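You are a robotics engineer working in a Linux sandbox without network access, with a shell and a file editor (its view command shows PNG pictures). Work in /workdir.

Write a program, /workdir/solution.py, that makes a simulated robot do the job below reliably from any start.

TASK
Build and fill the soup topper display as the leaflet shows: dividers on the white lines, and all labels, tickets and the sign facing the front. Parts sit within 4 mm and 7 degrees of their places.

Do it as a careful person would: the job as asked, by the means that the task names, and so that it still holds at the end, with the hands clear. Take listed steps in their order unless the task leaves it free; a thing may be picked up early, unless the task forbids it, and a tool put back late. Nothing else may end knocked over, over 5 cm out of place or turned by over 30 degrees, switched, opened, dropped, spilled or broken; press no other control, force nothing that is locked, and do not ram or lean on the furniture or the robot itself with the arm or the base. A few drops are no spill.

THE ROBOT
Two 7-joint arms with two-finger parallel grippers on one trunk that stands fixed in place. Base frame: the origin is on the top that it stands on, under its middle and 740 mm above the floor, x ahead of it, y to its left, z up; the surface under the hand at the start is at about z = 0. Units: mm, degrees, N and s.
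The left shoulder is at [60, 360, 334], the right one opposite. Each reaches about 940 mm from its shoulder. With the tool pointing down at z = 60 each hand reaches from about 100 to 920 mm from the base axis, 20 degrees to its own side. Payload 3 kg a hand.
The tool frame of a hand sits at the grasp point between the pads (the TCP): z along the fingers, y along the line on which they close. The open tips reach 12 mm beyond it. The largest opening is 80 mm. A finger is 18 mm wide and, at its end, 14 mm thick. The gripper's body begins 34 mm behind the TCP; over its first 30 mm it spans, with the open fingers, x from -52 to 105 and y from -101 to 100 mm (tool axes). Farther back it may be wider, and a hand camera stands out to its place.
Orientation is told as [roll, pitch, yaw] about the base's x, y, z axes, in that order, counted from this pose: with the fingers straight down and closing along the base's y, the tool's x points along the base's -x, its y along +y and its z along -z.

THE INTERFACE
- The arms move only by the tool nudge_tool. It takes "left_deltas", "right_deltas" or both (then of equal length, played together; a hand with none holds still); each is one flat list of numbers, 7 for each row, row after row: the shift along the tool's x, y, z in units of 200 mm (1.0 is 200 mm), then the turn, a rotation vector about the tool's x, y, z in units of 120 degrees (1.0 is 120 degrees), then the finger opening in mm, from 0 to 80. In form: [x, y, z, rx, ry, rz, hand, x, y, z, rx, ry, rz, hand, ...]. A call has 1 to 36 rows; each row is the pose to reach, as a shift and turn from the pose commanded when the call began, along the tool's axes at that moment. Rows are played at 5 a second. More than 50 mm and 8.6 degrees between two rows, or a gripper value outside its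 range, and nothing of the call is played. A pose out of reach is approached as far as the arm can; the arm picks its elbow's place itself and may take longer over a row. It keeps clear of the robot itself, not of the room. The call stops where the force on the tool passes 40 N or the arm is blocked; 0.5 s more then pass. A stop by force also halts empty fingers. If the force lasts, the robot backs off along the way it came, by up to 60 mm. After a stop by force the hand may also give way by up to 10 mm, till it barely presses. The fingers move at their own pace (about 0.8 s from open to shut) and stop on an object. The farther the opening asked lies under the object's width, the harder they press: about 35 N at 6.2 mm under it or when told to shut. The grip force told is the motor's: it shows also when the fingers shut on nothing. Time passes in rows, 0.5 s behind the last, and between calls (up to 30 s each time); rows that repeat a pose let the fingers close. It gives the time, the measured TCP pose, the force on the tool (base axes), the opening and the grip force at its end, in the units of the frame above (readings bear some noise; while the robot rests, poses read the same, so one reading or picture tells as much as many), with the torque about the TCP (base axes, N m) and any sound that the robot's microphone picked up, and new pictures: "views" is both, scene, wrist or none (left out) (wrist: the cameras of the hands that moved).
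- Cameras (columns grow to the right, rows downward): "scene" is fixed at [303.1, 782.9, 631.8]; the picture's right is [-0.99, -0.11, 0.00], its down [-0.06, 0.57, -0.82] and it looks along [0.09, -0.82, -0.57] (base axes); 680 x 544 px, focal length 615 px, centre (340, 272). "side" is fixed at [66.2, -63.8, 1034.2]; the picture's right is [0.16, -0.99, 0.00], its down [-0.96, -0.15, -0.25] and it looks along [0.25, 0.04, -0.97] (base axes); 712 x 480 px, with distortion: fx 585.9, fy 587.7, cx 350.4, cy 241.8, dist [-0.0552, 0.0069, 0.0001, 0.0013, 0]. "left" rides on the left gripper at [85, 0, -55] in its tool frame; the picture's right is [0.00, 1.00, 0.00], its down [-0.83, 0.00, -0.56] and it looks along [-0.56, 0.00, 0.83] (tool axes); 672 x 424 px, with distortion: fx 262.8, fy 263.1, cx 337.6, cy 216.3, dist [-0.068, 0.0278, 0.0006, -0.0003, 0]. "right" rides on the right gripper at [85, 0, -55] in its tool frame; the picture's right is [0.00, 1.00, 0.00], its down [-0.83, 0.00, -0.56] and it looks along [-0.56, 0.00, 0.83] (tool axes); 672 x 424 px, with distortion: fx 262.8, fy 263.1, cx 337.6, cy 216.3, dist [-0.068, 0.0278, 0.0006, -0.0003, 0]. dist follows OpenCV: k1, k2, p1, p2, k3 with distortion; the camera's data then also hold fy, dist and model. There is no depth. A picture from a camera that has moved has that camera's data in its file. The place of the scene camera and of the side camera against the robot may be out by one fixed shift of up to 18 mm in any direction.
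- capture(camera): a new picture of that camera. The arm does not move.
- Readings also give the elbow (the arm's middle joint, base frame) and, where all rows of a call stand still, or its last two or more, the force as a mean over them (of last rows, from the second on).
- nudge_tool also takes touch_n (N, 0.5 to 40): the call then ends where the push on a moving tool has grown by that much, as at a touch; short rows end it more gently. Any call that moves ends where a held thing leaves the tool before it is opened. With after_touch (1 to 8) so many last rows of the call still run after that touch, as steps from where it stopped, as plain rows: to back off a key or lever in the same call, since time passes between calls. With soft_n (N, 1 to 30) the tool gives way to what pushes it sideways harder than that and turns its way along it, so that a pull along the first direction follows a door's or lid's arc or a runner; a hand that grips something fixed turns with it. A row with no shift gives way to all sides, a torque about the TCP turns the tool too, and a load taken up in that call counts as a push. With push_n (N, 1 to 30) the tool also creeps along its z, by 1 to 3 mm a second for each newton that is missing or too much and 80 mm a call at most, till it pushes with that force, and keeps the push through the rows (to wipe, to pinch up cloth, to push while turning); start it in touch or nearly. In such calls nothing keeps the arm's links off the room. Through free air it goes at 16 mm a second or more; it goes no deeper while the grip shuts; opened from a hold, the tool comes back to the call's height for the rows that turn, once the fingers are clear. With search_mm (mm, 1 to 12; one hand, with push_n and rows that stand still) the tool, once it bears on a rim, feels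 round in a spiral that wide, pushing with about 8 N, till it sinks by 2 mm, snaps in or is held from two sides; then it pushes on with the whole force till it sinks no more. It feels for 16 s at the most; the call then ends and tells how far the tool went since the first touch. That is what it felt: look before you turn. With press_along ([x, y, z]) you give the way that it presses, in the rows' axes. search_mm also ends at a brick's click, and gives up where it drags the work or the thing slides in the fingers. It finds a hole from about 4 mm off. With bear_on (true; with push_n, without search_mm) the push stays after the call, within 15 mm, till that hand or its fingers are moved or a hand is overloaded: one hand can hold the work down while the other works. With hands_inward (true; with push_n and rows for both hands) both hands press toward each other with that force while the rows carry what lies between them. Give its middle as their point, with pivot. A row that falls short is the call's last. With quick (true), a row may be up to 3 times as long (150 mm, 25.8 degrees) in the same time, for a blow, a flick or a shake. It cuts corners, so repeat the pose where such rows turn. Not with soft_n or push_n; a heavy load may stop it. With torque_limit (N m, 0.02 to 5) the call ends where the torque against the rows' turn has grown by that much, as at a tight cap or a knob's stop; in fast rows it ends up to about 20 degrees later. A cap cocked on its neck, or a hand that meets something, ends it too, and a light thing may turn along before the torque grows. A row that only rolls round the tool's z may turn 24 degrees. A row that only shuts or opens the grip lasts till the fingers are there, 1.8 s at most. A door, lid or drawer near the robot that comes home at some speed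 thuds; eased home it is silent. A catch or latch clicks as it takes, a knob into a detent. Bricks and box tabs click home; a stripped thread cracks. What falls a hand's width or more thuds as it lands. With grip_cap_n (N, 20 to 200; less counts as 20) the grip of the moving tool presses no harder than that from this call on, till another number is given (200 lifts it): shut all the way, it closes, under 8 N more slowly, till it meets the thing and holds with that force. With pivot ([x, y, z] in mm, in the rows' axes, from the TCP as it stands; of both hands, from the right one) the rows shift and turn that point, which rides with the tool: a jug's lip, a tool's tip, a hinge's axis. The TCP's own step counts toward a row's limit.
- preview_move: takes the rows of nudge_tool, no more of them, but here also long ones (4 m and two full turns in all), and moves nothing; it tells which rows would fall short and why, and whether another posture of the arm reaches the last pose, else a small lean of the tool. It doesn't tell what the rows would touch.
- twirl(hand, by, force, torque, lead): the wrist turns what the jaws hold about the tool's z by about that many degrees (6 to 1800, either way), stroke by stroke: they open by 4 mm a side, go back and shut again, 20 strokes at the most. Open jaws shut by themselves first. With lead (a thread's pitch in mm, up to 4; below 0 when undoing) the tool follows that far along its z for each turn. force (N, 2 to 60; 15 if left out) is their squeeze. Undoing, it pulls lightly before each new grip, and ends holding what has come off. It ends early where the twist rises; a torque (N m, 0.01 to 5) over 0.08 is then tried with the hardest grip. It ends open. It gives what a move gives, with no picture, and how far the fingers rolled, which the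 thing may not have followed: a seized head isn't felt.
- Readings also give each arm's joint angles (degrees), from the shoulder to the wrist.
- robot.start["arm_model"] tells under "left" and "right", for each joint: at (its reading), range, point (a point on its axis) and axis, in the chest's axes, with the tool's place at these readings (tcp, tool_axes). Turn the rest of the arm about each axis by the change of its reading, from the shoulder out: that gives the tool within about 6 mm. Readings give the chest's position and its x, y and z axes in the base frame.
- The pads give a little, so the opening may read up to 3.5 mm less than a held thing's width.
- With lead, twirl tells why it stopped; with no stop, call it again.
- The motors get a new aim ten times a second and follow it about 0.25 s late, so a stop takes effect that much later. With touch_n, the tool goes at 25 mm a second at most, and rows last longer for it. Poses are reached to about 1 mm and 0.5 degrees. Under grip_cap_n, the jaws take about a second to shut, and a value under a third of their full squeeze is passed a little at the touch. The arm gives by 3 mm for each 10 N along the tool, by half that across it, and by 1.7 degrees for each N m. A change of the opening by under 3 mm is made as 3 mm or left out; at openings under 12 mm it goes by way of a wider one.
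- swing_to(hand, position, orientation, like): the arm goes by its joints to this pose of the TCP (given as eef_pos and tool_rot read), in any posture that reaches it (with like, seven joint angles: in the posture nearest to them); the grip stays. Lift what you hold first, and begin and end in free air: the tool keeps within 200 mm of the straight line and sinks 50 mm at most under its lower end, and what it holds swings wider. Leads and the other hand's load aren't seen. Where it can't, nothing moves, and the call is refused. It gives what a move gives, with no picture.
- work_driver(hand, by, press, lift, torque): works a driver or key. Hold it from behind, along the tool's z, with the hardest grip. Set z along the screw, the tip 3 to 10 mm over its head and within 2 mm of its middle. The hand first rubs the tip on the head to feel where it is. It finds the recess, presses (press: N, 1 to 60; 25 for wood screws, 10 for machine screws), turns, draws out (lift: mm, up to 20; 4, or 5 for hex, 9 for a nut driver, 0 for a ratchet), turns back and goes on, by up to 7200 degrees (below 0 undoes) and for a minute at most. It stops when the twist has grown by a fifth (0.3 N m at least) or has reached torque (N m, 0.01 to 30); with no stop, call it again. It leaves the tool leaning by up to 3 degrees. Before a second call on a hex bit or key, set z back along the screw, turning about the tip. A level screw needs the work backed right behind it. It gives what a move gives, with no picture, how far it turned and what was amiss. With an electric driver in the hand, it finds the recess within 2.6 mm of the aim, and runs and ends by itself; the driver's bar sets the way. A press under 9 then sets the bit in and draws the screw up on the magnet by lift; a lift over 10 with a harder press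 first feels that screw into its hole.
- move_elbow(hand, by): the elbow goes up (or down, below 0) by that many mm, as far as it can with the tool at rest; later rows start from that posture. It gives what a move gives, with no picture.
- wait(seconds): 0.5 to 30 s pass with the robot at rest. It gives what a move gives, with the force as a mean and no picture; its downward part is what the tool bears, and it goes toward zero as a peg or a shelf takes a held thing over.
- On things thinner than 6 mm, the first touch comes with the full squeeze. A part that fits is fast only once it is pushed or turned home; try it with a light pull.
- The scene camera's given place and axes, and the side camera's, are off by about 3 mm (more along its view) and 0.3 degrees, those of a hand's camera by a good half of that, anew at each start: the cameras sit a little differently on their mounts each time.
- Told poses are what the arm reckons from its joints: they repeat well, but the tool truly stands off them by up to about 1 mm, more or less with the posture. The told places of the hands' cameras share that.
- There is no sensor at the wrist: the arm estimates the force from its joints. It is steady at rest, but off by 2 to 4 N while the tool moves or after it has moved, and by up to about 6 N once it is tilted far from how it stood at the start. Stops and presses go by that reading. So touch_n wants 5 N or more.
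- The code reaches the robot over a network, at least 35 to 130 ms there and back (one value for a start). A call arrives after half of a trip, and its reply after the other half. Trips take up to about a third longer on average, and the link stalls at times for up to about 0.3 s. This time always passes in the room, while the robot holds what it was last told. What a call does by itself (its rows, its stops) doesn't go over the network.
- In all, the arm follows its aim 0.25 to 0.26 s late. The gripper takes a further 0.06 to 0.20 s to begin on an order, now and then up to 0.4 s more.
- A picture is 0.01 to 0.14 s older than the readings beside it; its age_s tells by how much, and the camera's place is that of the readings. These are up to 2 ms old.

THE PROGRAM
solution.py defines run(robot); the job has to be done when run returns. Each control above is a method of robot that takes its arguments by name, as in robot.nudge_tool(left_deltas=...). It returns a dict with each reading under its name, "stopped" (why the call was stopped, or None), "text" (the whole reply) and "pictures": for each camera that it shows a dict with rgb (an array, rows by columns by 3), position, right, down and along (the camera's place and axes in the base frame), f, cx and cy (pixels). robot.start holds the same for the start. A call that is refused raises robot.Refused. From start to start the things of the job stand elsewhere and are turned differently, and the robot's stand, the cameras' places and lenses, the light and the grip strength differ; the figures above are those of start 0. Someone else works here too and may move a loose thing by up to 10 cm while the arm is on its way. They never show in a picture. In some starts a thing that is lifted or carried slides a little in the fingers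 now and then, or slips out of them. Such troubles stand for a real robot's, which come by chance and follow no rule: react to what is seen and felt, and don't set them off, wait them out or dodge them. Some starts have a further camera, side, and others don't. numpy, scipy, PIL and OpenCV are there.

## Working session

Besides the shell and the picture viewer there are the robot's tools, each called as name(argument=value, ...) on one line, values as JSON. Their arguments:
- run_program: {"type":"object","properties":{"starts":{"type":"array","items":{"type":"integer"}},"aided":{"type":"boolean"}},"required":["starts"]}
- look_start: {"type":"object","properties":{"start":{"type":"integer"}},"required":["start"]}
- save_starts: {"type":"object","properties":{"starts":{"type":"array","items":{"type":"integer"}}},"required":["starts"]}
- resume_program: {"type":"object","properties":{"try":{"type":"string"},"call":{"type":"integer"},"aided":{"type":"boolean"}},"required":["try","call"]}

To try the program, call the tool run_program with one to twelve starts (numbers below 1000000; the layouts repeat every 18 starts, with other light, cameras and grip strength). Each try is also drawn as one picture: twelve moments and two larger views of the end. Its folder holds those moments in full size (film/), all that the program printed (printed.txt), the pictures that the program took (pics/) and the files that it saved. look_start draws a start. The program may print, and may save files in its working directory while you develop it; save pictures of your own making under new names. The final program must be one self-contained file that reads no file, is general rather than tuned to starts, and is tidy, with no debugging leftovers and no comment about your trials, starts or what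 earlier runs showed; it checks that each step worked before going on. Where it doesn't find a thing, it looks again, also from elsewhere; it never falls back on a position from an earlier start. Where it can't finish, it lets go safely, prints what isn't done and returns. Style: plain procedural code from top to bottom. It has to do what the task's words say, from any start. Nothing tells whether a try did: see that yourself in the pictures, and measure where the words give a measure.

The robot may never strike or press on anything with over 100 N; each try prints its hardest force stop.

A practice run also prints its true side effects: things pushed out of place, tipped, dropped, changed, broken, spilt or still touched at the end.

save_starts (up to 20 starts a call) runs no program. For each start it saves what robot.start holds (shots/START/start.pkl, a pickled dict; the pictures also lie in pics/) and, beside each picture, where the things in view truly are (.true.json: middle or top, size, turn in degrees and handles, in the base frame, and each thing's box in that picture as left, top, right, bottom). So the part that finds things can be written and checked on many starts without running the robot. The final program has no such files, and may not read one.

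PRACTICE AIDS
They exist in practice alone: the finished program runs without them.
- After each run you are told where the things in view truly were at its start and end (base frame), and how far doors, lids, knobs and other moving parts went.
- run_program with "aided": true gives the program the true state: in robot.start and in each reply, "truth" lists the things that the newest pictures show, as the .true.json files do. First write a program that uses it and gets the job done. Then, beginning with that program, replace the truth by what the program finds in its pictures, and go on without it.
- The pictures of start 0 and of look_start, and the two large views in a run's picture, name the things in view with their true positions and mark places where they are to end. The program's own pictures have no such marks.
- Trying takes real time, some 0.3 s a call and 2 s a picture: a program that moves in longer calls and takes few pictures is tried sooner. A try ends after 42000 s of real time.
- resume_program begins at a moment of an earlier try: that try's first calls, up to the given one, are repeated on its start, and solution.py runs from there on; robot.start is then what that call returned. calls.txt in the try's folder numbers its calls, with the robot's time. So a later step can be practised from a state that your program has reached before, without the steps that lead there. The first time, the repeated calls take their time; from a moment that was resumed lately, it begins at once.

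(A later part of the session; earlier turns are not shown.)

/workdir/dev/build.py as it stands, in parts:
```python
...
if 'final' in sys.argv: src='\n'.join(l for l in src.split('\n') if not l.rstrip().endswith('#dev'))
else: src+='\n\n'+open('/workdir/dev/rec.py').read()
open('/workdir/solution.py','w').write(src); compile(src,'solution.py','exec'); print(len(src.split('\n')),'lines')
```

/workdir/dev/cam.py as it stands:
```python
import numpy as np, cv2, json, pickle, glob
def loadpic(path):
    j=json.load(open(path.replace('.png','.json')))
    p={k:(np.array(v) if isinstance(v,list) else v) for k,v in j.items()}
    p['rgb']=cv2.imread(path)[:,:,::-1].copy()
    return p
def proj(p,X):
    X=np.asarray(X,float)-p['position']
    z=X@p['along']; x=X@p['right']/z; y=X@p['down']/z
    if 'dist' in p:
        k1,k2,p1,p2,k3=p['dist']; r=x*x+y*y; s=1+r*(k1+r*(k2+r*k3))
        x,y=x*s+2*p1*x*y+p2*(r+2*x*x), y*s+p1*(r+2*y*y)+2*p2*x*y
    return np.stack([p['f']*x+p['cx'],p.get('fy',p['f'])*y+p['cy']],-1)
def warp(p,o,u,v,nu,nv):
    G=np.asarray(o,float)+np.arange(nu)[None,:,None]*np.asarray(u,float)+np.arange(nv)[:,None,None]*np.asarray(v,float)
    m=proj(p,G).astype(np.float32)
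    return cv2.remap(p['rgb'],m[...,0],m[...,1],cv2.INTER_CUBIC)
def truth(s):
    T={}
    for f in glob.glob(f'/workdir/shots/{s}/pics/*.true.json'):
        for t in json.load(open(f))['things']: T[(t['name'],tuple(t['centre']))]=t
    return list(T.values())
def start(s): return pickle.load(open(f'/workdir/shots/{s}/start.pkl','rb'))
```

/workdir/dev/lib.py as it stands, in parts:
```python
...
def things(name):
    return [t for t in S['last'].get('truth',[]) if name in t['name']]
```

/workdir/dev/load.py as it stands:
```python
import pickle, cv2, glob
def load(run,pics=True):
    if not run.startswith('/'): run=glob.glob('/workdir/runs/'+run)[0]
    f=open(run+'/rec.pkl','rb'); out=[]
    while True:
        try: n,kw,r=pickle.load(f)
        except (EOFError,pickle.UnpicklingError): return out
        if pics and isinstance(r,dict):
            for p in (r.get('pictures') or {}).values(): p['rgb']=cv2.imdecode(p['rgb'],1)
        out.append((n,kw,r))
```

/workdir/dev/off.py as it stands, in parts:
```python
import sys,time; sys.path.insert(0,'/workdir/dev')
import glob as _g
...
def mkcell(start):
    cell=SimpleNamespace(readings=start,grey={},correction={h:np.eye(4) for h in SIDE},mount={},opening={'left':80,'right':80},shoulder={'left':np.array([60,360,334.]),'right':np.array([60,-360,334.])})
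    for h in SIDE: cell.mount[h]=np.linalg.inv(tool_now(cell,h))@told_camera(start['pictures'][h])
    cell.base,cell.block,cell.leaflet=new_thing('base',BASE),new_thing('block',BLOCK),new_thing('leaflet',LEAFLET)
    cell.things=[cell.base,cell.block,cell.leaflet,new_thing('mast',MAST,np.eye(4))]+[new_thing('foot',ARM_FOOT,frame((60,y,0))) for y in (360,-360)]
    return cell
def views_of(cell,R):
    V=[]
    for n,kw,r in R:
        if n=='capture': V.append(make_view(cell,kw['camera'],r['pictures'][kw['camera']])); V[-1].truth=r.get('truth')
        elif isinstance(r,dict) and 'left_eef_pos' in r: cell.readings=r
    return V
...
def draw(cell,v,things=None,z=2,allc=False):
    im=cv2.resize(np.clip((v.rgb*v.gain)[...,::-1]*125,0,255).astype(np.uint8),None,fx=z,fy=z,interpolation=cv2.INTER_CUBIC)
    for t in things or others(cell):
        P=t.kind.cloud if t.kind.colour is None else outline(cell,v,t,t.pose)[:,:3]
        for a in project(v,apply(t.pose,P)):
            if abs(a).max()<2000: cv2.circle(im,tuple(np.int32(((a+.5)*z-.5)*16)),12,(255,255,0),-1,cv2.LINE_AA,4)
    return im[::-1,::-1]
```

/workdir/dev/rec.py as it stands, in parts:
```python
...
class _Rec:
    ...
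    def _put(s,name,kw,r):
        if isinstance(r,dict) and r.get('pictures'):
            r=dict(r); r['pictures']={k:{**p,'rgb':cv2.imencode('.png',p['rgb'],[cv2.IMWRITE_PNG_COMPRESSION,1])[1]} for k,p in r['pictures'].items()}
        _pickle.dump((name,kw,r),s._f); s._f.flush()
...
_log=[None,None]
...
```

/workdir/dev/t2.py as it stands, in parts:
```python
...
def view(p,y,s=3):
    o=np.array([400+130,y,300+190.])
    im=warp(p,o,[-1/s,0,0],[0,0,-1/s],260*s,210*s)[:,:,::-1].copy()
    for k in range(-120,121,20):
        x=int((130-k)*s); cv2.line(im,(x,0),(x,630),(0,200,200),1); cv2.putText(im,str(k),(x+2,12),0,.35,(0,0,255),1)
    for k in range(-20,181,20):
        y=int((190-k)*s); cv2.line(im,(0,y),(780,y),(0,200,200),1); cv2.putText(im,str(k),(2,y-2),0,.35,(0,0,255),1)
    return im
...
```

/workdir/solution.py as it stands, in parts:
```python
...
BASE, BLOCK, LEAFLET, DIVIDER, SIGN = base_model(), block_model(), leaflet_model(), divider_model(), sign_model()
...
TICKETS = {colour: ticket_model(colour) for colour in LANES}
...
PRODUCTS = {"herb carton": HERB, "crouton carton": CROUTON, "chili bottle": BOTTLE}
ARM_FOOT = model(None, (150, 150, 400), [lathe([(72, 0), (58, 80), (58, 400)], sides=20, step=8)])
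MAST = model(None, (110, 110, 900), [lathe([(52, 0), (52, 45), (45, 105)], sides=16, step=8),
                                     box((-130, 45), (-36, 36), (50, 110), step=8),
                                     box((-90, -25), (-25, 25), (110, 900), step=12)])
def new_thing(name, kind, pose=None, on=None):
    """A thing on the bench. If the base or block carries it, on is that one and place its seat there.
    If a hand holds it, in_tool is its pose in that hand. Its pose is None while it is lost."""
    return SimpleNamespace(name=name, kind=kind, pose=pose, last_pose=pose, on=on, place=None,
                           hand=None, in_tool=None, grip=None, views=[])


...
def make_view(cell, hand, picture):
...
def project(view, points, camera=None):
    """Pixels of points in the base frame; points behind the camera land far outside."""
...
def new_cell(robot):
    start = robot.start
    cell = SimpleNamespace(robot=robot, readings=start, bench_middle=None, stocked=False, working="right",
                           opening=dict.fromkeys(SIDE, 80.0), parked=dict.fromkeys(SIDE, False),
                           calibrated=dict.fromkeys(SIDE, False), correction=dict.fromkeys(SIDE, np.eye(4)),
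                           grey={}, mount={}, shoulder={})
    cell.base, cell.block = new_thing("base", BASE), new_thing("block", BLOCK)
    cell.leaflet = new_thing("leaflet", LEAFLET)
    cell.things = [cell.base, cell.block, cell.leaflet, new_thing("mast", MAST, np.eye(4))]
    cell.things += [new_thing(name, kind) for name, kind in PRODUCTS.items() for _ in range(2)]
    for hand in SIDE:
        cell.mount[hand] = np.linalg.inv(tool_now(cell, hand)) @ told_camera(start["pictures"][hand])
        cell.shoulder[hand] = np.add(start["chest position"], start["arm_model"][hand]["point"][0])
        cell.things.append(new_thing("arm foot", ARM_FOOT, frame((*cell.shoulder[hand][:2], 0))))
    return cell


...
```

```bash
cd /workdir && ls runs | tail -4 && cat runs/008_start0/log.txt | cut -c1-230
```

```text
007_start4
007_start5
008_start0
008_start7
[13]   found base [367.0, 8.5, 0.3] 1.8
[13]   found leaflet [632.9, 44.4, -3.0] -1.6
[13]   found block [369.0, 268.7, 0.5] -13.5
[13]   tickets [[0.0, 0.51, 0.0], [0.0, 0.09, 0.68], [0.69, 0.0, 0.0]]
[13]   found herb carton [471.0, -164.0, 0.0] -139.0 match 0.9 2643
[13]   found herb carton [168.4, -26.5, -0.0] -56.0 match 0.9 1734
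[13]   found crouton carton [295.0, -194.6, 0.0] -165.0 match 0.9 6111
[13]   found crouton carton [248.7, -290.2, 0.0] 157.0 match 0.9 4780
[13]   found chili bottle [573.9, -307.6, -0.0] -169.0 match 0.9 1730
[13]   found chili bottle [113.3, -162.7, 0.0] -131.0 match 0.8 1275
[13] STEP divider [0.0, -72.0] 24.1
[13]   try divider right [354.3, 207.5, 42.0, -0.0, -0.0, -13.5] [370.1, -62.9, 44.2, -0.7, 1.1, 1.8] cost 0.8 room 8.1
[17]   calibration view [371.4, 4.5, -3.4] 0.6
[19]   calibration view [371.7, 9.2, -5.6] 0.9
[21]   calibration view [368.9, 14.0, -3.4] 0.8
[23]   calibration view [364.2, 10.7, -4.7] 0.9
[25]   calibration view [363.8, 7.6, -2.8] 0.6
[25]   calibrated right [0.59, -1.65, -5.19, 0.24, 0.04, 0.06] [368.1, 8.6, -0.6] [-0.2, -0.2, -0.0, -0.0, 0.1, -0.2, 0.0, 0.2, 0.0, -0.0, -0.1, -0.0, 0.3, 0.0, 0.2]
[28]     block [371.1, 265.6, -0.2] -13.4 support 0.8
[28]     divider [356.5, 204.2, 10.3] -13.4 support 0.9 ERR [0.5, 0.1, 0.3] -0.4 tilt 0.2/0
[32]   gripped 4.1 35.3 [-1.4, -0.4, -0.1]
[35]     held divider support 0.8 change [-0.3, -0.3, 0.3, -0.5, 0.2, -0.2] ERR [1.2, -0.2, -0.0] -0.2 tilt 0.1/0
[38]     base [368.3, 8.4, -0.7] 0.1 support 0.7
[38]     held divider support 0.9 change [0.0, -0.1, 0.1, -0.0, -0.1, 0.1] ERR [0.5, 0.5, -0.0] 0.2 tilt 0.1/0
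[38]     off aim [-0.2, -0.0, -0.3, -0.2, -0.0, 0.1]
[40]    stop: stopped in row 18 (right hand): the force on the tool changed by as much as was asked; the commanded pose now lies on the row's line, as far along as 
[40]    move ended right 2.5 0.2 [368.9, -63.5, 40.7, -0.0, 0.1, -0.0] [32.4, 18.7, 8.8, 149.0, -13.2, 13.0, 53.6]
[40]   lowered: short 0.9 lateral [-0.6, -0.2] [-0.3, 1.2, 1.6] 4.1
[44]     base [368.2, 8.4, -0.6] 0.1 support 0.8
[44]     divider [369.2, -63.7, 11.2] 0.1 support 0.9 ERR [1.3, 0.2, -0.8] 0.1 tilt 0.4/0
[44]   misfit divider 0.9 0.3
[44] STEP divider [0.0, -36.0] 79.9
[44]   try divider right [366.2, 245.3, 40.9, -0.0, 0.0, -13.4] [368.4, -27.6, 42.4, 0.1, 0.1, 0.1] cost 0.1 room 6.9
[47]     block [371.4, 265.6, -0.7] -13.4 support 0.8
[47]     divider [368.2, 244.6, 8.9] -13.4 support 0.9 ERR [2.2, -0.5, -1.1] -0.4 tilt 0.4/0
[50]   gripped 4.1 34.9 [-0.3, 1.1, 0.1]
[53]     held divider support 0.6 change [1.3, -0.2, -1.3, -0.3, -0.6, -0.1] ERR [1.6, -0.4, -0.5] -0.3 tilt 0.6/0
[56]     base [368.5, 8.1, -0.7] 0.2 support 0.7
[56]     held divider support 0.8 change [0.3, 0.1, 0.4, 0.0, 1.2, -0.1] ERR [0.9, 0.3, 0.1] 0.4 tilt 1.4/1
[56]     off aim [-0.9, -0.7, -0.2, 0.1, -1.3, 0.2]
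[58]     base [368.5, 8.6, -0.7] 0.2 support 0.6
[58]     held divider support 0.8 change [0.4, -0.0, -0.7, -0.0, -0.8, 0.0] ERR [1.1, -0.1, 0.2] 0.3 tilt 0.6/0
[58]     off aim [-0.1, 1.0, 1.0, 0.2, 0.6, 0.2]
[60]    stop: stopped in row 8 (right hand): the force on the tool changed by as much as was asked; the commanded pose now lies on the row's line, as far along as t
[60]    move ended right 15.3 0.3 [370.3, -27.4, 38.5, -0.1, 0.5, -0.1] [31.8, 19.5, 12.7, 144.4, -13.0, 17.4, 56.5]
[60]   lowered: short 13.8 lateral [0.2, -0.1] [-0.6, -0.9, 1.3] 4.1
[62]     base [368.6, 8.6, -0.6] 0.1 support 0.6
[62]     held divider support 0.8 change [0.1, 0.0, -0.1, -0.1, -0.0, -0.0] ERR [0.9, 0.2, 0.6] 0.4 tilt 0.3/0
[62]     off aim [-0.1, -0.5, 0.2, 0.2, -0.0, 0.3]
[64]    stop: stopped in row 16 (right hand): the force on the tool changed by as much as was asked; the commanded pose now lies on the row's line, as far along as 
[64]    move ended right 2.7 0.2 [370.3, -27.4, 38.5, -0.2, 0.5, -0.1] [33.2, 21.7, 11.0, 143.8, -14.7, 15.9, 57.8]
[64]   lowered: short 1.1 lateral [0.1, -0.8] [-0.4, 0.5, 0.8] 4.1
[68]     base [368.0, 8.2, -0.7] 0.1 support 0.8
[68]     divider [369.7, -27.7, 11.1] -0.0 support 1.0 ERR [0.7, 0.3, -0.9] -0.0 tilt 0.2/0
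[68]   misfit divider 1.7 0.2
[68] STEP divider [0.0, 24.0] 112.1
[68]   try divider right [376.3, 286.1, 40.2, -0.0, 0.0, -13.4] [368.0, 32.2, 42.3, 0.0, 0.1, 0.1] cost 10.7 room 8.1
[71]     block [371.9, 265.1, -1.1] -13.3 support 0.9
[71]     divider [377.6, 285.2, 8.8] -13.3 support 1.0 ERR [1.6, 0.1, -1.2] -0.3 tilt 0.3/0
[74]   gripped 4.1 35.0 [-0.1, 0.7, 2.7]
[77]     held divider support 0.5 change [1.3, -0.3, -0.9, -0.3, 0.4, -0.1] ERR [0.3, 0.0, -0.6] -0.2 tilt 0.2/0
[80]     base [368.6, 8.1, -0.5] 0.1 support 0.7
[80]     held divider support 0.9 change [0.1, -0.0, -0.4, -0.1, -0.3, 0.0] ERR [0.7, -0.5, 0.6] 0.1 tilt 0.4/0
[80]     off aim [-1.4, -0.3, 1.0, 0.1, 0.4, -0.0]
[82]     base [368.6, 8.1, -0.4] 0.1 support 0.7
[82]     held divider support 0.9 change [0.4, 0.0, -0.8, -0.0, -1.1, -0.0] ERR [0.7, -0.3, 1.0] 0.1 tilt 1.0/0
[82]     off aim [0.4, -0.4, 0.1, 0.1, 1.0, 0.0]
[84]     base [368.6, 8.1, -0.5] 0.2 support 0.7
[84]     held divider support 0.8 change [0.1, -0.0, -0.1, 0.0, -0.4, 0.0] ERR [0.6, 0.4, 1.0] 0.1 tilt 0.3/1
[84]     off aim [-0.3, -0.3, 0.4, -0.2, 0.4, -0.0]
[86]    stop: stopped in row 15 (right hand): the force on the tool changed by as much as was asked; the commanded pose now lies on the row's line, as far along as 
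[86]    move ended right 4.5 0.2 [371.1, 32.3, 38.6, -0.1, 1.5, 0.0] [33.6, 26.3, 15.4, 134.6, -15.7, 22.0, 62.2]
[86]   lowered: short 3.0 lateral [0.2, -0.4] [0.5, 0.3, 1.0] 4.1
[90]     base [368.4, 8.1, -0.6] 0.1 support 0.8
[90]     divider [369.5, 32.0, 11.5] 0.1 support 1.0 ERR [1.5, -0.1, -0.5] 0.1 tilt 0.4/0
[90]   misfit divider 1.2 0.4
[90] STEP divider [0.0, 72.0] 140.0
[90]   try divider left [386.4, 326.4, 39.6, -0.0, 0.0, -13.3] [368.3, 80.1, 42.4, 0.0, 0.1, 0.1] cost 15.0 room 8.1
[94]   calibration view [366.7, 5.2, 0.3] 0.8
[96]   calibration view [365.1, 7.8, 1.2] 0.9
[98]   calibration view [366.2, 11.3, -0.4] 0.8
[100]   calibration view [369.8, 10.9, 0.7] 0.8
[102]   calibration view [371.0, 9.2, -0.2] 0.9
[102]   calibrated left [1.43, 1.72, 1.96, -0.08, 0.0, 0.25] [367.8, 8.5, -0.6] [-0.0, -0.1, 0.3, 0.1, 0.0, 0.1, 0.0, 0.0, -0.4, 0.0, -0.0, 0.1, -0.1, 0.1, -0.1]
[105]     block [371.4, 265.5, -1.2] -13.7 support 1.0
[105]     divider [386.3, 326.9, 8.6] -13.7 support 0.9 ERR [0.3, 0.8, -1.4] -0.7 tilt 0.3/0
[108]   gripped 4.1 34.7 [-1.1, -0.5, -0.9]
[111]     held divider support 0.7 change [1.1, 0.5, -2.9, 0.3, -1.2, 0.2] ERR [-0.9, 0.1, 1.1] 0.2 tilt 1.5/0
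[114]     base [367.5, 8.2, -0.7] -0.2 support 0.7
[114]     held divider support 0.9 change [0.4, 0.1, -0.9, -0.1, 0.1, -0.1] ERR [-1.0, 0.6, 2.3] -0.1 tilt 0.5/2
[114]     off aim [0.3, -0.3, 1.2, 0.4, -0.3, 0.1]
[116]    stop: stopped in row 15 (left hand): the force on the tool changed by as much as was asked; the commanded pose now lies on the row's line, as far along as t
[116]    move ended left 5.3 0.3 [368.3, 79.9, 36.8, -0.2, 1.4, -0.0] [1.4, 22.4, 32.4, 148.4, -40.3, 17.2, 71.0]
[116]   lowered: short 3.8 lateral [0.2, -0.1] [-1.9, -0.6, -2.1] 4.1
[118]     base [367.6, 8.1, -0.7] -0.3 support 0.7
[118]     held divider support 0.9 change [-0.5, -0.0, -0.6, -0.0, -0.7, 0.0] ERR [-0.1, -0.2, 3.2] -0.6 tilt 0.6/1
[118]     off aim [0.6, 0.2, 0.9, 0.0, 0.6, -0.3]
[120]    stop: stopped in row 14 (left hand): the force on the tool changed by as much as was asked; the commanded pose now lies on the row's line, as far along as t
[120]    move ended left 6.8 0.2 [368.0, 79.8, 36.1, -0.3, 2.2, -0.1] [0.4, 22.5, 33.4, 148.5, -38.0, 17.6, 68.8]
[120]   lowered: short 5.3 lateral [-0.1, 0.3] [-1.1, 1.2, -1.7] 4.1
[122]     base [367.8, 8.2, -0.7] -0.3 support 0.6
[122]     held divider support 0.9 change [0.0, 0.0, -0.2, -0.0, -0.7, -0.0] ERR [-0.3, 0.1, 2.6] -0.6 tilt 0.8/1
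[122]     off aim [0.4, 1.0, 0.5, -0.1, 0.8, -0.3]
[124]     base [367.6, 7.9, -0.7] -0.3 support 0.7
[124]     held divider support 0.8 change [0.1, -0.0, 0.1, -0.0, 0.0, -0.0] ERR [-0.5, -0.2, 2.6] -0.1 tilt 0.3/2
[124]     off aim [-0.4, -0.3, -0.3, 0.3, -0.3, 0.2]
[126]    stop: stopped in row 13 (left hand): the force on the tool changed by as much as was asked; the commanded pose now lies on the row's line, as far along as t
[126]    move ended left 7.1 0.4 [368.1, 80.4, 36.0, -0.3, 2.9, -0.1] [0.0, 22.6, 33.8, 148.3, -36.5, 18.1, 67.0]
[126]   lowered: short 5.6 lateral [0.3, -0.3] [-1.1, 0.4, -0.6] 4.1
[128]     base [367.7, 7.9, -0.6] -0.3 support 0.6
[128]     held divider support 0.8 change [0.0, -0.0, -0.1, 0.1, -0.6, 0.0] ERR [-0.5, -0.2, 2.8] 0.0 tilt 0.4/2
[128]     off aim [0.4, -2.0, -0.4, 0.2, 0.3, 0.3]
[130]     base [367.9, 8.2, -0.6] -0.2 support 0.7
[130]     held divider support 0.9 change [0.6, 0.0, 0.2, -0.1, 0.4, 0.0] ERR [-0.4, 0.1, 2.4] -0.0 tilt 0.2/2
[130]     off aim [-0.8, 0.1, 0.3, -0.2, -0.0, 0.1]
[132]    stop: stopped in row 6 (left hand): the force on the tool changed by as much as was asked; the commanded pose now lies on the row's line, as far along as th
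[132]    move ended left 19.7 0.2 [368.9, 79.1, 36.2, -0.3, 3.1, -0.0] [-2.7, 20.4, 37.4, 149.0, -32.2, 19.6, 63.9]
[132]   lowered: short 18.2 lateral [-0.1, 0.0] [-2.0, 0.4, -2.3] 4.1
[134]     base [367.6, 8.0, -0.6] -0.3 support 0.6
[134]     held divider support 0.9 change [-0.3, 0.0, 0.3, -0.0, 0.4, -0.0] ERR [-0.7, -0.0, 2.0] -0.3 tilt 0.9/2
[134]     off aim [-0.2, 0.9, -0.3, 0.3, -0.8, -0.0]
[136]     base [367.7, 7.9, -0.6] -0.3 support 0.7
[136]     held divider support 0.8 change [0.2, -0.0, -0.2, 0.1, -0.4, 0.0] ERR [-0.6, -0.1, 2.5] -0.3 tilt 0.7/1
[136]     off aim [-0.5, -0.3, 0.4, -0.4, 0.5, -0.0]
[138]    stop: stopped in row 2 (left hand): the force on the tool changed by as much as was asked; the commanded pose now lies on the row's line, as far along as th
[138]    move ended left 23.3 0.0 [369.5, 79.7, 36.2, -0.3, 3.1, -0.1] [-3.4, 19.8, 38.5, 149.1, -30.7, 20.4, 62.9]
[138]   lowered: short 21.8 lateral [-0.4, -0.8] [-1.9, -0.4, -1.3] 4.1
[140]     base [367.6, 7.9, -0.6] -0.3 support 0.7
[140]     held divider support 0.8 change [-0.5, 0.0, -0.8, -0.1, -1.5, 0.0] ERR [-0.1, 0.4, 3.9] -0.3 tilt 1.4/2
[140]     off aim [2.6, -0.9, 0.8, -0.0, 1.4, -0.0]
[142]     base [367.6, 8.2, -0.6] -0.2 support 0.7
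[142]     held divider support 0.9 change [0.6, -0.0, 0.6, 0.0, 1.1, -0.0] ERR [-0.6, 0.3, 2.7] -0.3 tilt 0.8/3
[142]     off aim [-0.4, 0.8, -0.5, 0.3, -0.8, -0.0]
[144]     base [367.8, 8.1, -0.8] -0.2 support 0.7
[144]     held divider support 0.8 change [-0.1, -0.0, 0.2, 0.0, 0.1, 0.0] ERR [-0.1, 0.2, 1.9] -0.3 tilt 0.4/2
[144]     off aim [-0.3, -0.2, 0.0, -0.1, -0.3, -0.1]
[146]    stop: stopped in row 6 (left hand): the force on the tool changed by as much as was asked; the commanded pose now lies on the row's line, as far along as th
[146]    move ended left 19.5 0.1 [367.9, 79.8, 36.3, -0.2, 3.3, -0.0] [-2.4, 20.3, 37.2, 149.1, -31.3, 19.8, 63.4]
[146]   lowered: short 18.0 lateral [0.3, -0.2] [-1.9, -0.5, -1.4] 4.1
[148]     base [367.7, 8.0, -0.7] -0.3 support 0.7
[148]     held divider support 0.8 change [-0.5, 0.0, -0.8, -0.0, -1.1, -0.0] ERR [0.1, 0.2, 3.5] -0.3 tilt 1.2/2
[148]     off aim [-0.9, 0.5, 0.3, 0.1, 1.2, -0.0]
[150]     base [367.4, 8.3, -0.6] -0.2 support 0.7
[150]     held divider support 0.9 change [0.4, 0.0, 0.9, 0.1, 1.2, -0.0] ERR [-1.4, 0.4, 2.6] 0.1 tilt 1.4/3
[150]     off aim [-0.4, 0.7, -0.7, -0.3, -1.4, 0.2]
[152]     base [367.3, 7.9, -0.6] -0.3 support 0.7
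[152]     held divider support 0.9 change [-0.0, 0.0, 0.1, -0.0, 0.4, -0.0] ERR [-0.6, 0.4, 2.2] -0.4 tilt 0.5/2
[152]     off aim [-0.0, -1.2, 0.2, 0.1, -0.4, -0.1]
[154]    stop: stopped in row 2 (left hand): the force on the tool changed by as much as was asked; the commanded pose now lies on the row's line, as far along as th
[154]    move ended left 23.1 0.5 [369.1, 80.4, 36.5, -0.3, 2.8, -0.1] [-2.3, 19.4, 37.4, 149.4, -30.7, 19.8, 63.4]
[154]   lowered: short 21.6 lateral [-0.1, -0.3] [-1.2, 3.0, -0.9] 4.1
[156]     base [367.7, 8.0, -0.5] -0.3 support 0.7
[156]     held divider support 0.8 change [0.2, -0.0, -0.2, -0.0, -0.7, 0.0] ERR [-0.2, -0.1, 2.6] -0.4 tilt 0.8/1
[156]     off aim [1.1, -1.6, 0.5, 0.1, 0.9, -0.0]
[158]     base [367.6, 8.0, -0.5] -0.3 support 0.7
[158]     held divider support 0.9 change [-0.2, -0.0, 0.2, -0.1, 0.3, 0.0] ERR [-0.3, -0.0, 2.8] -0.4 tilt 0.5/2
[158]     off aim [0.7, 0.1, -0.5, 0.1, -0.4, -0.1]
[160]    stop: stopped in row 7 (left hand): the force on the tool changed by as much as was asked; the commanded pose now lies on the row's line, as far along as th
[160]    move ended left 18.6 0.2 [367.7, 78.9, 36.6, -0.4, 3.3, -0.1] [-1.5, 20.2, 36.5, 149.1, -31.1, 19.6, 63.3]
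[160]   lowered: short 17.1 lateral [0.0, 0.6] [-0.8, 2.7, -0.1] 4.1
[162]     base [367.6, 8.2, -0.8] -0.3 support 0.7
[162]     held divider support 0.8 change [-0.0, 0.0, -0.8, -0.1, -1.1, -0.0] ERR [-0.8, -0.1, 2.8] -0.3 tilt 0.8/2
[162]     off aim [-1.5, 0.4, 0.8, -0.4, 0.7, -0.1]
[164]     base [367.4, 8.2, -0.4] -0.2 support 0.7
[164]     held divider support 0.8 change [-0.1, 0.0, 0.0, 0.0, -0.1, -0.0] ERR [-0.4, -0.1, 3.3] -0.3 tilt 0.2/2
[164]     off aim [0.2, 0.4, -0.2, 0.1, 0.2, -0.0]
[166]    stop: stopped in row 5 (left hand): the force on the tool changed by as much as was asked; the commanded pose now lies on the row's line, as far along as th
[166]    move ended left 20.5 0.6 [368.8, 79.1, 36.0, -0.4, 4.4, -0.1] [-2.9, 20.5, 38.0, 148.6, -28.6, 20.8, 61.4]
[166]   lowered: short 19.0 lateral [0.5, -0.3] [-1.2, 1.0, -2.6] 4.1
[168]     base [367.7, 8.2, -0.6] -0.2 support 0.8
[168]     held divider support 0.7 change [-0.2, -0.0, -0.1, 0.0, -0.3, 0.0] ERR [0.2, -0.0, 3.3] -0.7 tilt 0.1/3
[168]     off aim [1.0, 1.0, 0.2, -0.0, -0.1, -0.5]
[170]    stop: stopped in row 14 (left hand): the force on the tool changed by as much as was asked; the commanded pose now lies on the row's line, as far along as t
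[170]    move ended left 7.5 0.5 [367.2, 80.7, 35.8, -0.3, 4.7, -0.1] [0.0, 22.5, 34.3, 148.2, -31.5, 19.1, 63.1]
[170]   lowered: short 6.0 lateral [0.7, -0.5] [-0.3, 1.0, -1.6] 4.1
[171] SETBACK the divider does not go into its seat
[177]   found divider [346.0, 143.1, 0.0] 165.0 match 1.0 987
[177]   try divider left [345.2, 130.3, 31.0, 0.0, 0.0, -0.1] [367.9, 80.2, 42.4, -0.0, -0.0, -0.2] cost 0.1 room 6.7
[180]     divider [356.1, 118.0, -0.0] -179.7 support 0.2 ERR [-12.9, 38.0, -12.0] 0.3 tilt 0.0/0
[180] SETBACK the divider is not where it was
[185]   found divider [339.5, 144.1, 0.0] 161.0 match 1.0 995
[185]   try divider left [339.2, 131.3, 31.0, 0.0, 0.0, -0.2] [367.9, 80.2, 42.4, -0.0, -0.0, -0.2] cost 0.1 room 6.7
[188]     divider [379.9, 128.4, 0.0] 12.4 support 0.1 ERR [10.9, 48.4, -12.0] 12.4 tilt 0.0/0
[188] SETBACK the divider is not where it was
[193]   found divider [340.8, 143.1, 0.0] 165.0 match 1.0 987
[193]   try divider left [340.2, 130.6, 31.0, 0.0, 0.0, -1.6] [367.9, 80.2, 42.4, -0.0, -0.0, -0.2] cost 0.1 room 6.7
[196]     divider [389.1, 125.7, -0.0] 7.8 support 0.1 ERR [20.1, 45.7, -12.0] 7.8 tilt 0.0/0
[196] SETBACK the divider is not where it was
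[201]   found divider [336.9, 144.5, 0.0] 161.0 match 1.0 992
[201]   try divider left [335.8, 139.0, 31.0, 0.0, 0.0, -19.8] [367.9, 80.2, 42.4, -0.0, -0.0, -0.2] cost 0.1 room 9.4
[204]     divider [349.0, 124.6, 0.0] 179.8 support 0.1 ERR [-20.0, 44.6, -12.0] -0.2 tilt 0.0/0
[204] SETBACK the divider is not where it was
[206] cpu 10.7
```

```bash
cd /workdir && cat runs/008_start7/log.txt | cut -c1-170 | grep -v "stop:\|move ended\|off aim\|base \[" | head -70; cat dev/tile.py; ls runs/008_start0 runs/008_start0/pics | head -30
```

```text
[13]   found leaflet [669.6, 89.5, -3.5] 1.6
[13]   found block [399.8, 240.6, 2.1] -13.0
[13]   tickets [[0.0, 0.42, 0.0], [0.0, 0.09, 0.62], [0.68, 0.0, 0.0]]
[13]   found herb carton [542.0, -176.8, -0.0] 172.0 match 1.0 2571
[13]   found herb carton [213.0, -273.4, -0.0] 165.0 match 0.9 2444
[13]   found crouton carton [313.7, -281.3, 0.0] -97.0 match 0.9 4880
[13]   found crouton carton [246.0, -65.6, 0.0] -18.0 match 0.9 3724
[13]   found chili bottle [311.5, -163.3, -0.0] -22.0 match 0.9 2074
[13]   found chili bottle [462.1, -259.1, 0.0] 162.0 match 0.8 1510
[13] STEP divider [0.0, -72.0] 23.8
[13]   try divider right [385.6, 179.3, 43.6, -0.0, -0.0, -13.0] [419.0, -61.9, 42.8, 0.7, 0.1, -0.1] cost 0.1 room 8.1
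[17]   calibration view [417.1, 5.6, -0.5] 0.9
[19]   calibration view [419.9, 6.1, -0.7] 0.9
[21]   calibration view [420.3, 9.2, -0.0] 0.8
[23]   calibration view [417.7, 10.9, -0.2] 0.9
[25]   calibration view [416.0, 10.1, -0.3] 0.8
[25]   calibrated right [1.63, -0.74, -0.44, 0.06, 0.22, -0.23] [417.9, 8.2, -0.4] [-0.0, 0.1, -0.2, 0.1, -0.0, -0.0, 0.0, -0.1, 0.1, -0.0, -0.0, 0.2, -0.1, 0.0, -0.1]
[28]     block [399.1, 239.9, -0.0] -12.9 support 0.9
[28]     divider [386.2, 178.1, 10.1] -12.8 support 1.0 ERR [0.2, 0.0, 0.1] 0.2 tilt 0.2/0
[31]   gripped 4.0 38.8 [-0.9, -0.4, 1.8]
[34]     held divider support 0.8 change [0.7, 0.0, -1.0, 0.2, -1.6, -0.2] ERR [0.4, -0.0, 0.9] 0.4 tilt 1.1/1
[37]     held divider support 0.9 change [-0.0, -0.0, -0.1, -0.0, 0.3, 0.0] ERR [0.2, -0.1, 1.4] 0.4 tilt 0.3/2
[39]   lowered: short 12.8 lateral [-0.3, -0.4] [-0.8, -0.4, 0.9] 4.0
[41]     held divider support 0.9 change [0.0, 0.0, -0.1, -0.1, -0.0, -0.0] ERR [0.0, -0.1, 1.5] -0.1 tilt 0.3/1
[43]   lowered: short 3.3 lateral [0.0, -0.7] [-0.1, -1.4, 0.2] 4.0
[45]     held divider support 0.9 change [-0.1, -0.0, 0.2, 0.0, -0.2, 0.0] ERR [-0.2, -0.1, 1.4] 0.3 tilt 0.3/1
[47]   lowered: short 16.6 lateral [0.5, -0.2] [-0.8, -0.5, 0.8] 4.0
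[49]     held divider support 0.8 change [-0.0, 0.0, 0.0, 0.0, 0.1, 0.0] ERR [-0.1, -0.0, 1.4] 0.2 tilt 0.2/1
[51]     held divider support 0.9 change [-0.1, -0.0, 0.1, 0.0, 0.2, 0.0] ERR [0.2, -0.5, 1.7] -0.3 tilt 0.2/1
[53]   lowered: short 2.1 lateral [-0.3, 0.4] [-0.8, -0.4, 0.7] 4.0
[57]     divider [419.3, -63.6, 11.4] 0.2 support 0.9 ERR [1.4, 0.3, -0.6] 0.2 tilt 0.2/0
[57]   misfit divider 1.3 0.2
[57] STEP divider [0.0, -36.0] 96.1
[57]   try divider right [394.5, 219.6, 41.2, -0.0, -0.0, -12.9] [418.1, -27.7, 42.6, 0.0, 0.1, 0.0] cost 0.1 room 6.6
[60]     block [400.1, 239.9, -0.5] -12.9 support 1.0
[60]     divider [396.1, 219.0, 9.7] -12.8 support 1.0 ERR [1.1, -0.1, -0.3] 0.2 tilt 0.2/0
[63]   gripped 4.0 37.5 [-0.8, -1.4, 1.5]
[66]     held divider support 0.7 change [0.8, 0.0, -1.2, 0.1, -0.8, 0.0] ERR [0.3, -0.4, 1.5] 0.2 tilt 0.6/0
[69]     held divider support 1.0 change [0.2, 0.0, -0.1, 0.0, -0.4, -0.0] ERR [0.1, -0.1, 1.3] 0.2 tilt 0.2/1
[71]   lowered: short 2.5 lateral [0.4, -0.4] [-0.4, 0.0, 1.4] 4.0
[75]     divider [419.5, -28.0, 11.4] 0.1 support 1.0 ERR [1.6, 0.0, -0.6] 0.1 tilt 0.1/0
[75]   misfit divider 1.3 0.1
[75] STEP divider [0.0, 24.0] 121.0
[75]   try divider right [404.8, 260.4, 40.4, -0.0, 0.0, -12.9] [418.3, 32.3, 42.5, 0.0, 0.0, -0.0] cost 7.0 room 8.1
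[78]     block [400.8, 240.2, -1.1] -12.9 support 1.0
[78]     divider [406.1, 260.4, 8.9] -12.8 support 1.0 ERR [2.1, -0.7, -1.1] 0.2 tilt 0.3/0
[81]   gripped 4.0 38.2 [-0.5, -0.6, 0.6]
[84]     held divider support 0.7 change [-1.6, -0.0, -2.9, -0.2, -1.4, 0.1] ERR [4.1, -0.2, 1.3] 0.2 tilt 1.4/0
[87]     held divider support 0.7 change [2.9, -0.0, 0.7, 0.2, 0.5, -0.0] ERR [0.4, -0.3, 1.0] -0.1 tilt 0.4/1
[89]     held divider support 0.8 change [0.0, -0.0, 0.3, 0.0, 0.3, 0.0] ERR [0.7, -0.5, 0.9] -0.1 tilt 0.7/1
[91]   lowered: short 1.0 lateral [-0.7, 0.0] [-1.0, -0.3, 1.2] 4.0
[95]     divider [418.4, 32.1, 11.6] 0.1 support 1.0 ERR [1.4, 0.2, -0.4] 0.1 tilt 0.2/0
[95]   misfit divider 0.5 0.2
[95] STEP divider [0.0, 72.0] 148.8
[95]   try divider left [414.9, 301.6, 39.6, -0.0, 0.0, -12.9] [418.0, 79.9, 42.7, -0.0, 0.0, -0.0] cost 15.0 room 6.0
[99]   calibration view [417.5, 7.7, -2.0] 0.7
[101]   calibration view [416.4, 8.5, -1.7] 0.8
[103]   calibration view [417.2, 9.0, -2.4] 0.7
[105]   calibration view [418.4, 9.8, -1.6] 0.6
[107]   calibration view [418.4, 9.1, -1.7] 0.6
[107]   calibrated left [1.56, 0.57, -1.14, -0.17, -0.21, 0.14] [417.7, 8.6, -0.4] [-0.1, -0.1, -0.0, 0.0, 0.0, -0.1, 0.2, -0.2, -0.5, -0.0, 0.2, 0.2, -0.0, 0.0, 0.2]
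[110]     block [400.4, 240.8, -1.1] -13.0 support 0.9
[110]     divider [415.7, 302.0, 8.9] -12.9 support 0.4 ERR [1.7, -0.1, -1.1] 0.1 tilt 0.3/0
[113]   gripped 4.0 37.8 [-0.4, 1.6, 1.5]
[116]     held divider support 0.7 change [3.1, -0.1, -3.5, -0.3, -1.4, 0.3] ERR [-1.5, 0.6, 2.0] -0.3 tilt 1.5/0
[119]     held divider support 0.8 change [0.6, 0.0, -1.1, -0.1, -0.2, -0.1] ERR [-1.5, 0.6, 3.8] -0.1 tilt 0.0/2
[121]     held divider support 0.7 change [0.1, -0.0, -0.2, -0.0, -0.2, 0.0] ERR [-1.1, 0.0, 3.9] -0.6 tilt 0.5/2
[123]   lowered: short 5.5 lateral [-0.3, 0.2] [-1.5, 2.1, 0.8] 4.0
[125]     held divider support 0.8 change [-0.3, 0.0, -0.3, -0.1, -0.5, -0.0] ERR [-0.8, -0.1, 3.7] -0.1 tilt 0.8/2
[127]   lowered: short 6.6 lateral [0.0, -0.0] [-0.7, 3.4, 0.4] 4.0
import sys, cv2, numpy as np
# usage: tile.py out cols scale rot files...
out,cols,sc,rot=sys.argv[1],int(sys.argv[2]),float(sys.argv[3]),int(sys.argv[4])
ims=[]
for f in sys.argv[5:]:
    im=cv2.imread(f)
    if rot: im=im[::-1,::-1].copy()
    im=cv2.resize(im,None,fx=sc,fy=sc,interpolation=cv2.INTER_CUBIC if sc>1 else cv2.INTER_AREA)
    cv2.putText(im,'/'.join(f.split('/')[-3::2]),(5,15),0,0.5,(0,255,255),1); ims.append(im)
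H=max(i.shape[0] for i in ims);W=max(i.shape[1] for i in ims)
rows=(len(ims)+cols-1)//cols
o=np.zeros((rows*H,cols*W,3),np.uint8)
for k,i in enumerate(ims): o[k//cols*H:k//cols*H+i.shape[0],k%cols*W:k%cols*W+i.shape[1]]=i
cv2.imwrite('/workdir/view/'+out+'.png',o)
runs/008_start0:
calls.txt
film
film.png
log.txt
pics
printed.txt
rec.pkl
solution.py

runs/008_start0/pics:
000_left.json
000_left.png
000_right.json
000_right.png
000_scene.json
000_scene.png
000_side.json
000_side.png
002_left.json
002_left.png
005_left.json
005_left.png
009_right.json
009_right.png
011_right.json
011_right.png
014_right.json
014_right.png
022_right.json
```

```bash
cd /workdir && cat >> dev/rec.py <<'E'
def _snap(name):
    f=globals()[name]
    def g(cell,view,thing,*a,**k):
        ix=lambda t:None if t is None else [o is t for o in cell.things].index(True)
        st=dict(things=[(t.name,t.pose,ix(t.on),t.place,t.hand,t.in_tool,t.grip,{q:getattr(t,q) for q in ('taken',) if hasattr(t,q)}) for t in cell.things],thing=ix(thing),
                correction=dict(cell.correction),grey=dict(cell.grey),hand=view.hand,bench=cell.bench_middle,args=(a,k))
        _log[1]._put('snap:'+name,st,None)
        return f(cell,view,thing,*a,**k)
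    globals()[name]=g
for _n in ('locate','locate_load'): _snap(_n)
E
cat > dev/replay.py <<'E'
# replays a recorded try with its own solution.py plus the snapshot hook, rewriting rec.pkl
import sys,os,glob; sys.path.insert(0,'/workdir/dev')
from load import load
run=glob.glob('/workdir/runs/'+sys.argv[1])[0]
R=[r for r in load(run) if not r[0].startswith('snap')]
src=open(run+'/solution.py').read()
if '_snap' not in src: src+=open('/workdir/dev/rec.py').read().split("d,t['tilt'])")[-1][open('/workdir/dev/rec.py').read().index('def _snap'):]
class Fake:
    class Refused(Exception): pass
    start=R[0][2]; i=0
    def __getattr__(s,n):
        def call(**kw):
            s.i+=1; m,k,r=R[s.i]; assert m==n,(m,n,s.i)
            if isinstance(r,str): raise s.Refused(r)
            return r
        return call
os.chdir(run); ns={}; exec(src,ns); ns['run'](Fake())
E
python3 dev/replay.py 008_start0; python3 dev/replay.py 008_start7; tail -2 runs/008_start0/log.txt
cat >> dev/off.py <<'E'
def log(*a):
    if VERB: print(*[np.round(x,1).tolist() if isinstance(x,(np.ndarray,float)) else x for x in a])
VERB=False
_src=open('/workdir/dev/rec.py').read(); exec(_src[_src.index('def vec'):_src.index('def _snap')])
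KINDS={'base':BASE,'block':BLOCK,'leaflet':LEAFLET,'mast':MAST,'arm foot':ARM_FOOT,'divider':DIVIDER,'sign':SIGN,**PRODUCTS,**{c+' ticket':k for c,k in TICKETS.items()}}
def snaps(run,which=None):
    """yields (call number, function, cell, view, thing) as they stood when the function was called"""
    R=load(run); n=0; start=R[0][2]; rd=start; pic={}; tr=None
    for name,kw,r in R[1:]:
        if name.startswith('snap:'):
            if which and name[5:]!=which: continue
            cell=new_cell(SimpleNamespace(start=start,truth=tr)); cell.readings=rd
            cell.correction,cell.grey,cell.bench_middle=kw['correction'],kw['grey'],kw['bench']
            cell.things=[new_thing(t[0],KINDS[t[0]],t[1]) for t in kw['things']]
            for th,t in zip(cell.things,kw['things']):
                th.on=None if t[2] is None else cell.things[t[2]]; th.place,th.hand,th.in_tool,th.grip=t[3:7]
                for q,v in t[7].items(): setattr(th,q,v)
            cell.base,cell.block,cell.leaflet=cell.things[:3]; cell.args=kw['args']
            yield n,name[5:],cell,make_view(cell,kw['hand'],pic[kw['hand']]),cell.things[kw['thing']]
        elif isinstance(r,dict):
            n+=1; tr=r.get('truth') or tr
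            if name=='capture': pic.update(r['pictures'])
            elif 'left_eef_pos' in r: rd=r
def crop(im,view,pts,z=2,m=40):
    H,W=im.shape[:2]; p=(project(view,pts)+.5)*z; p=np.c_[W-p[:,0],H-p[:,1]]
    a=np.clip(np.int32(p.min(0)-m),0,None); b=np.int32(p.max(0)+m); return im[a[1]:b[1],a[0]:b[0]]
def sheet(name,ims,cols):
    H=max(i.shape[0] for i in ims);W=max(i.shape[1] for i in ims)
    o=np.zeros(((len(ims)+cols-1)//cols*H,cols*W,3),np.uint8)
    for k,i in enumerate(ims): o[k//cols*H:k//cols*H+i.shape[0],k%cols*W:k%cols*W+i.shape[1]]=i
    cv2.imwrite('/workdir/view/'+name+'.png',o)
E
cat > dev/t6.py <<'E'
from off import *
ims=[]
for n,f,cell,v,t in snaps(sys.argv[1]):
    if str(n) in sys.argv[2:]:
        globals()[f](cell,v,t)
        im=draw(cell,v,[t],z=3).copy(); ims.append(im[0:900,650:1370])
sheet('a',ims,3)
E
rm -f view/a.png; python3 dev/t6.py 008_start0 35 38 105 111 114 140
```

```text
line 1289, in do_step
  File "<string>", line 1253, in bring
  File "<string>", line 1216, in set_down
  File "<string>", line 1136, in lower
  File "<string>", line 320, in move
  File "<string>", line 1382, in call
  File "/workdir/dev/replay.py", line 13, in call
    s.i+=1; m,k,r=R[s.i]; assert m==n,(m,n,s.i)
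                                 ^^^^
AssertionError: ('capture', 'nudge_tool', 124)

Not done: divider, yellow ticket, green ticket, red ticket, herb carton, herb carton, crouton carton, crouton carton, chili bottle, chili bottle, sign

[123] cpu 8.0
```

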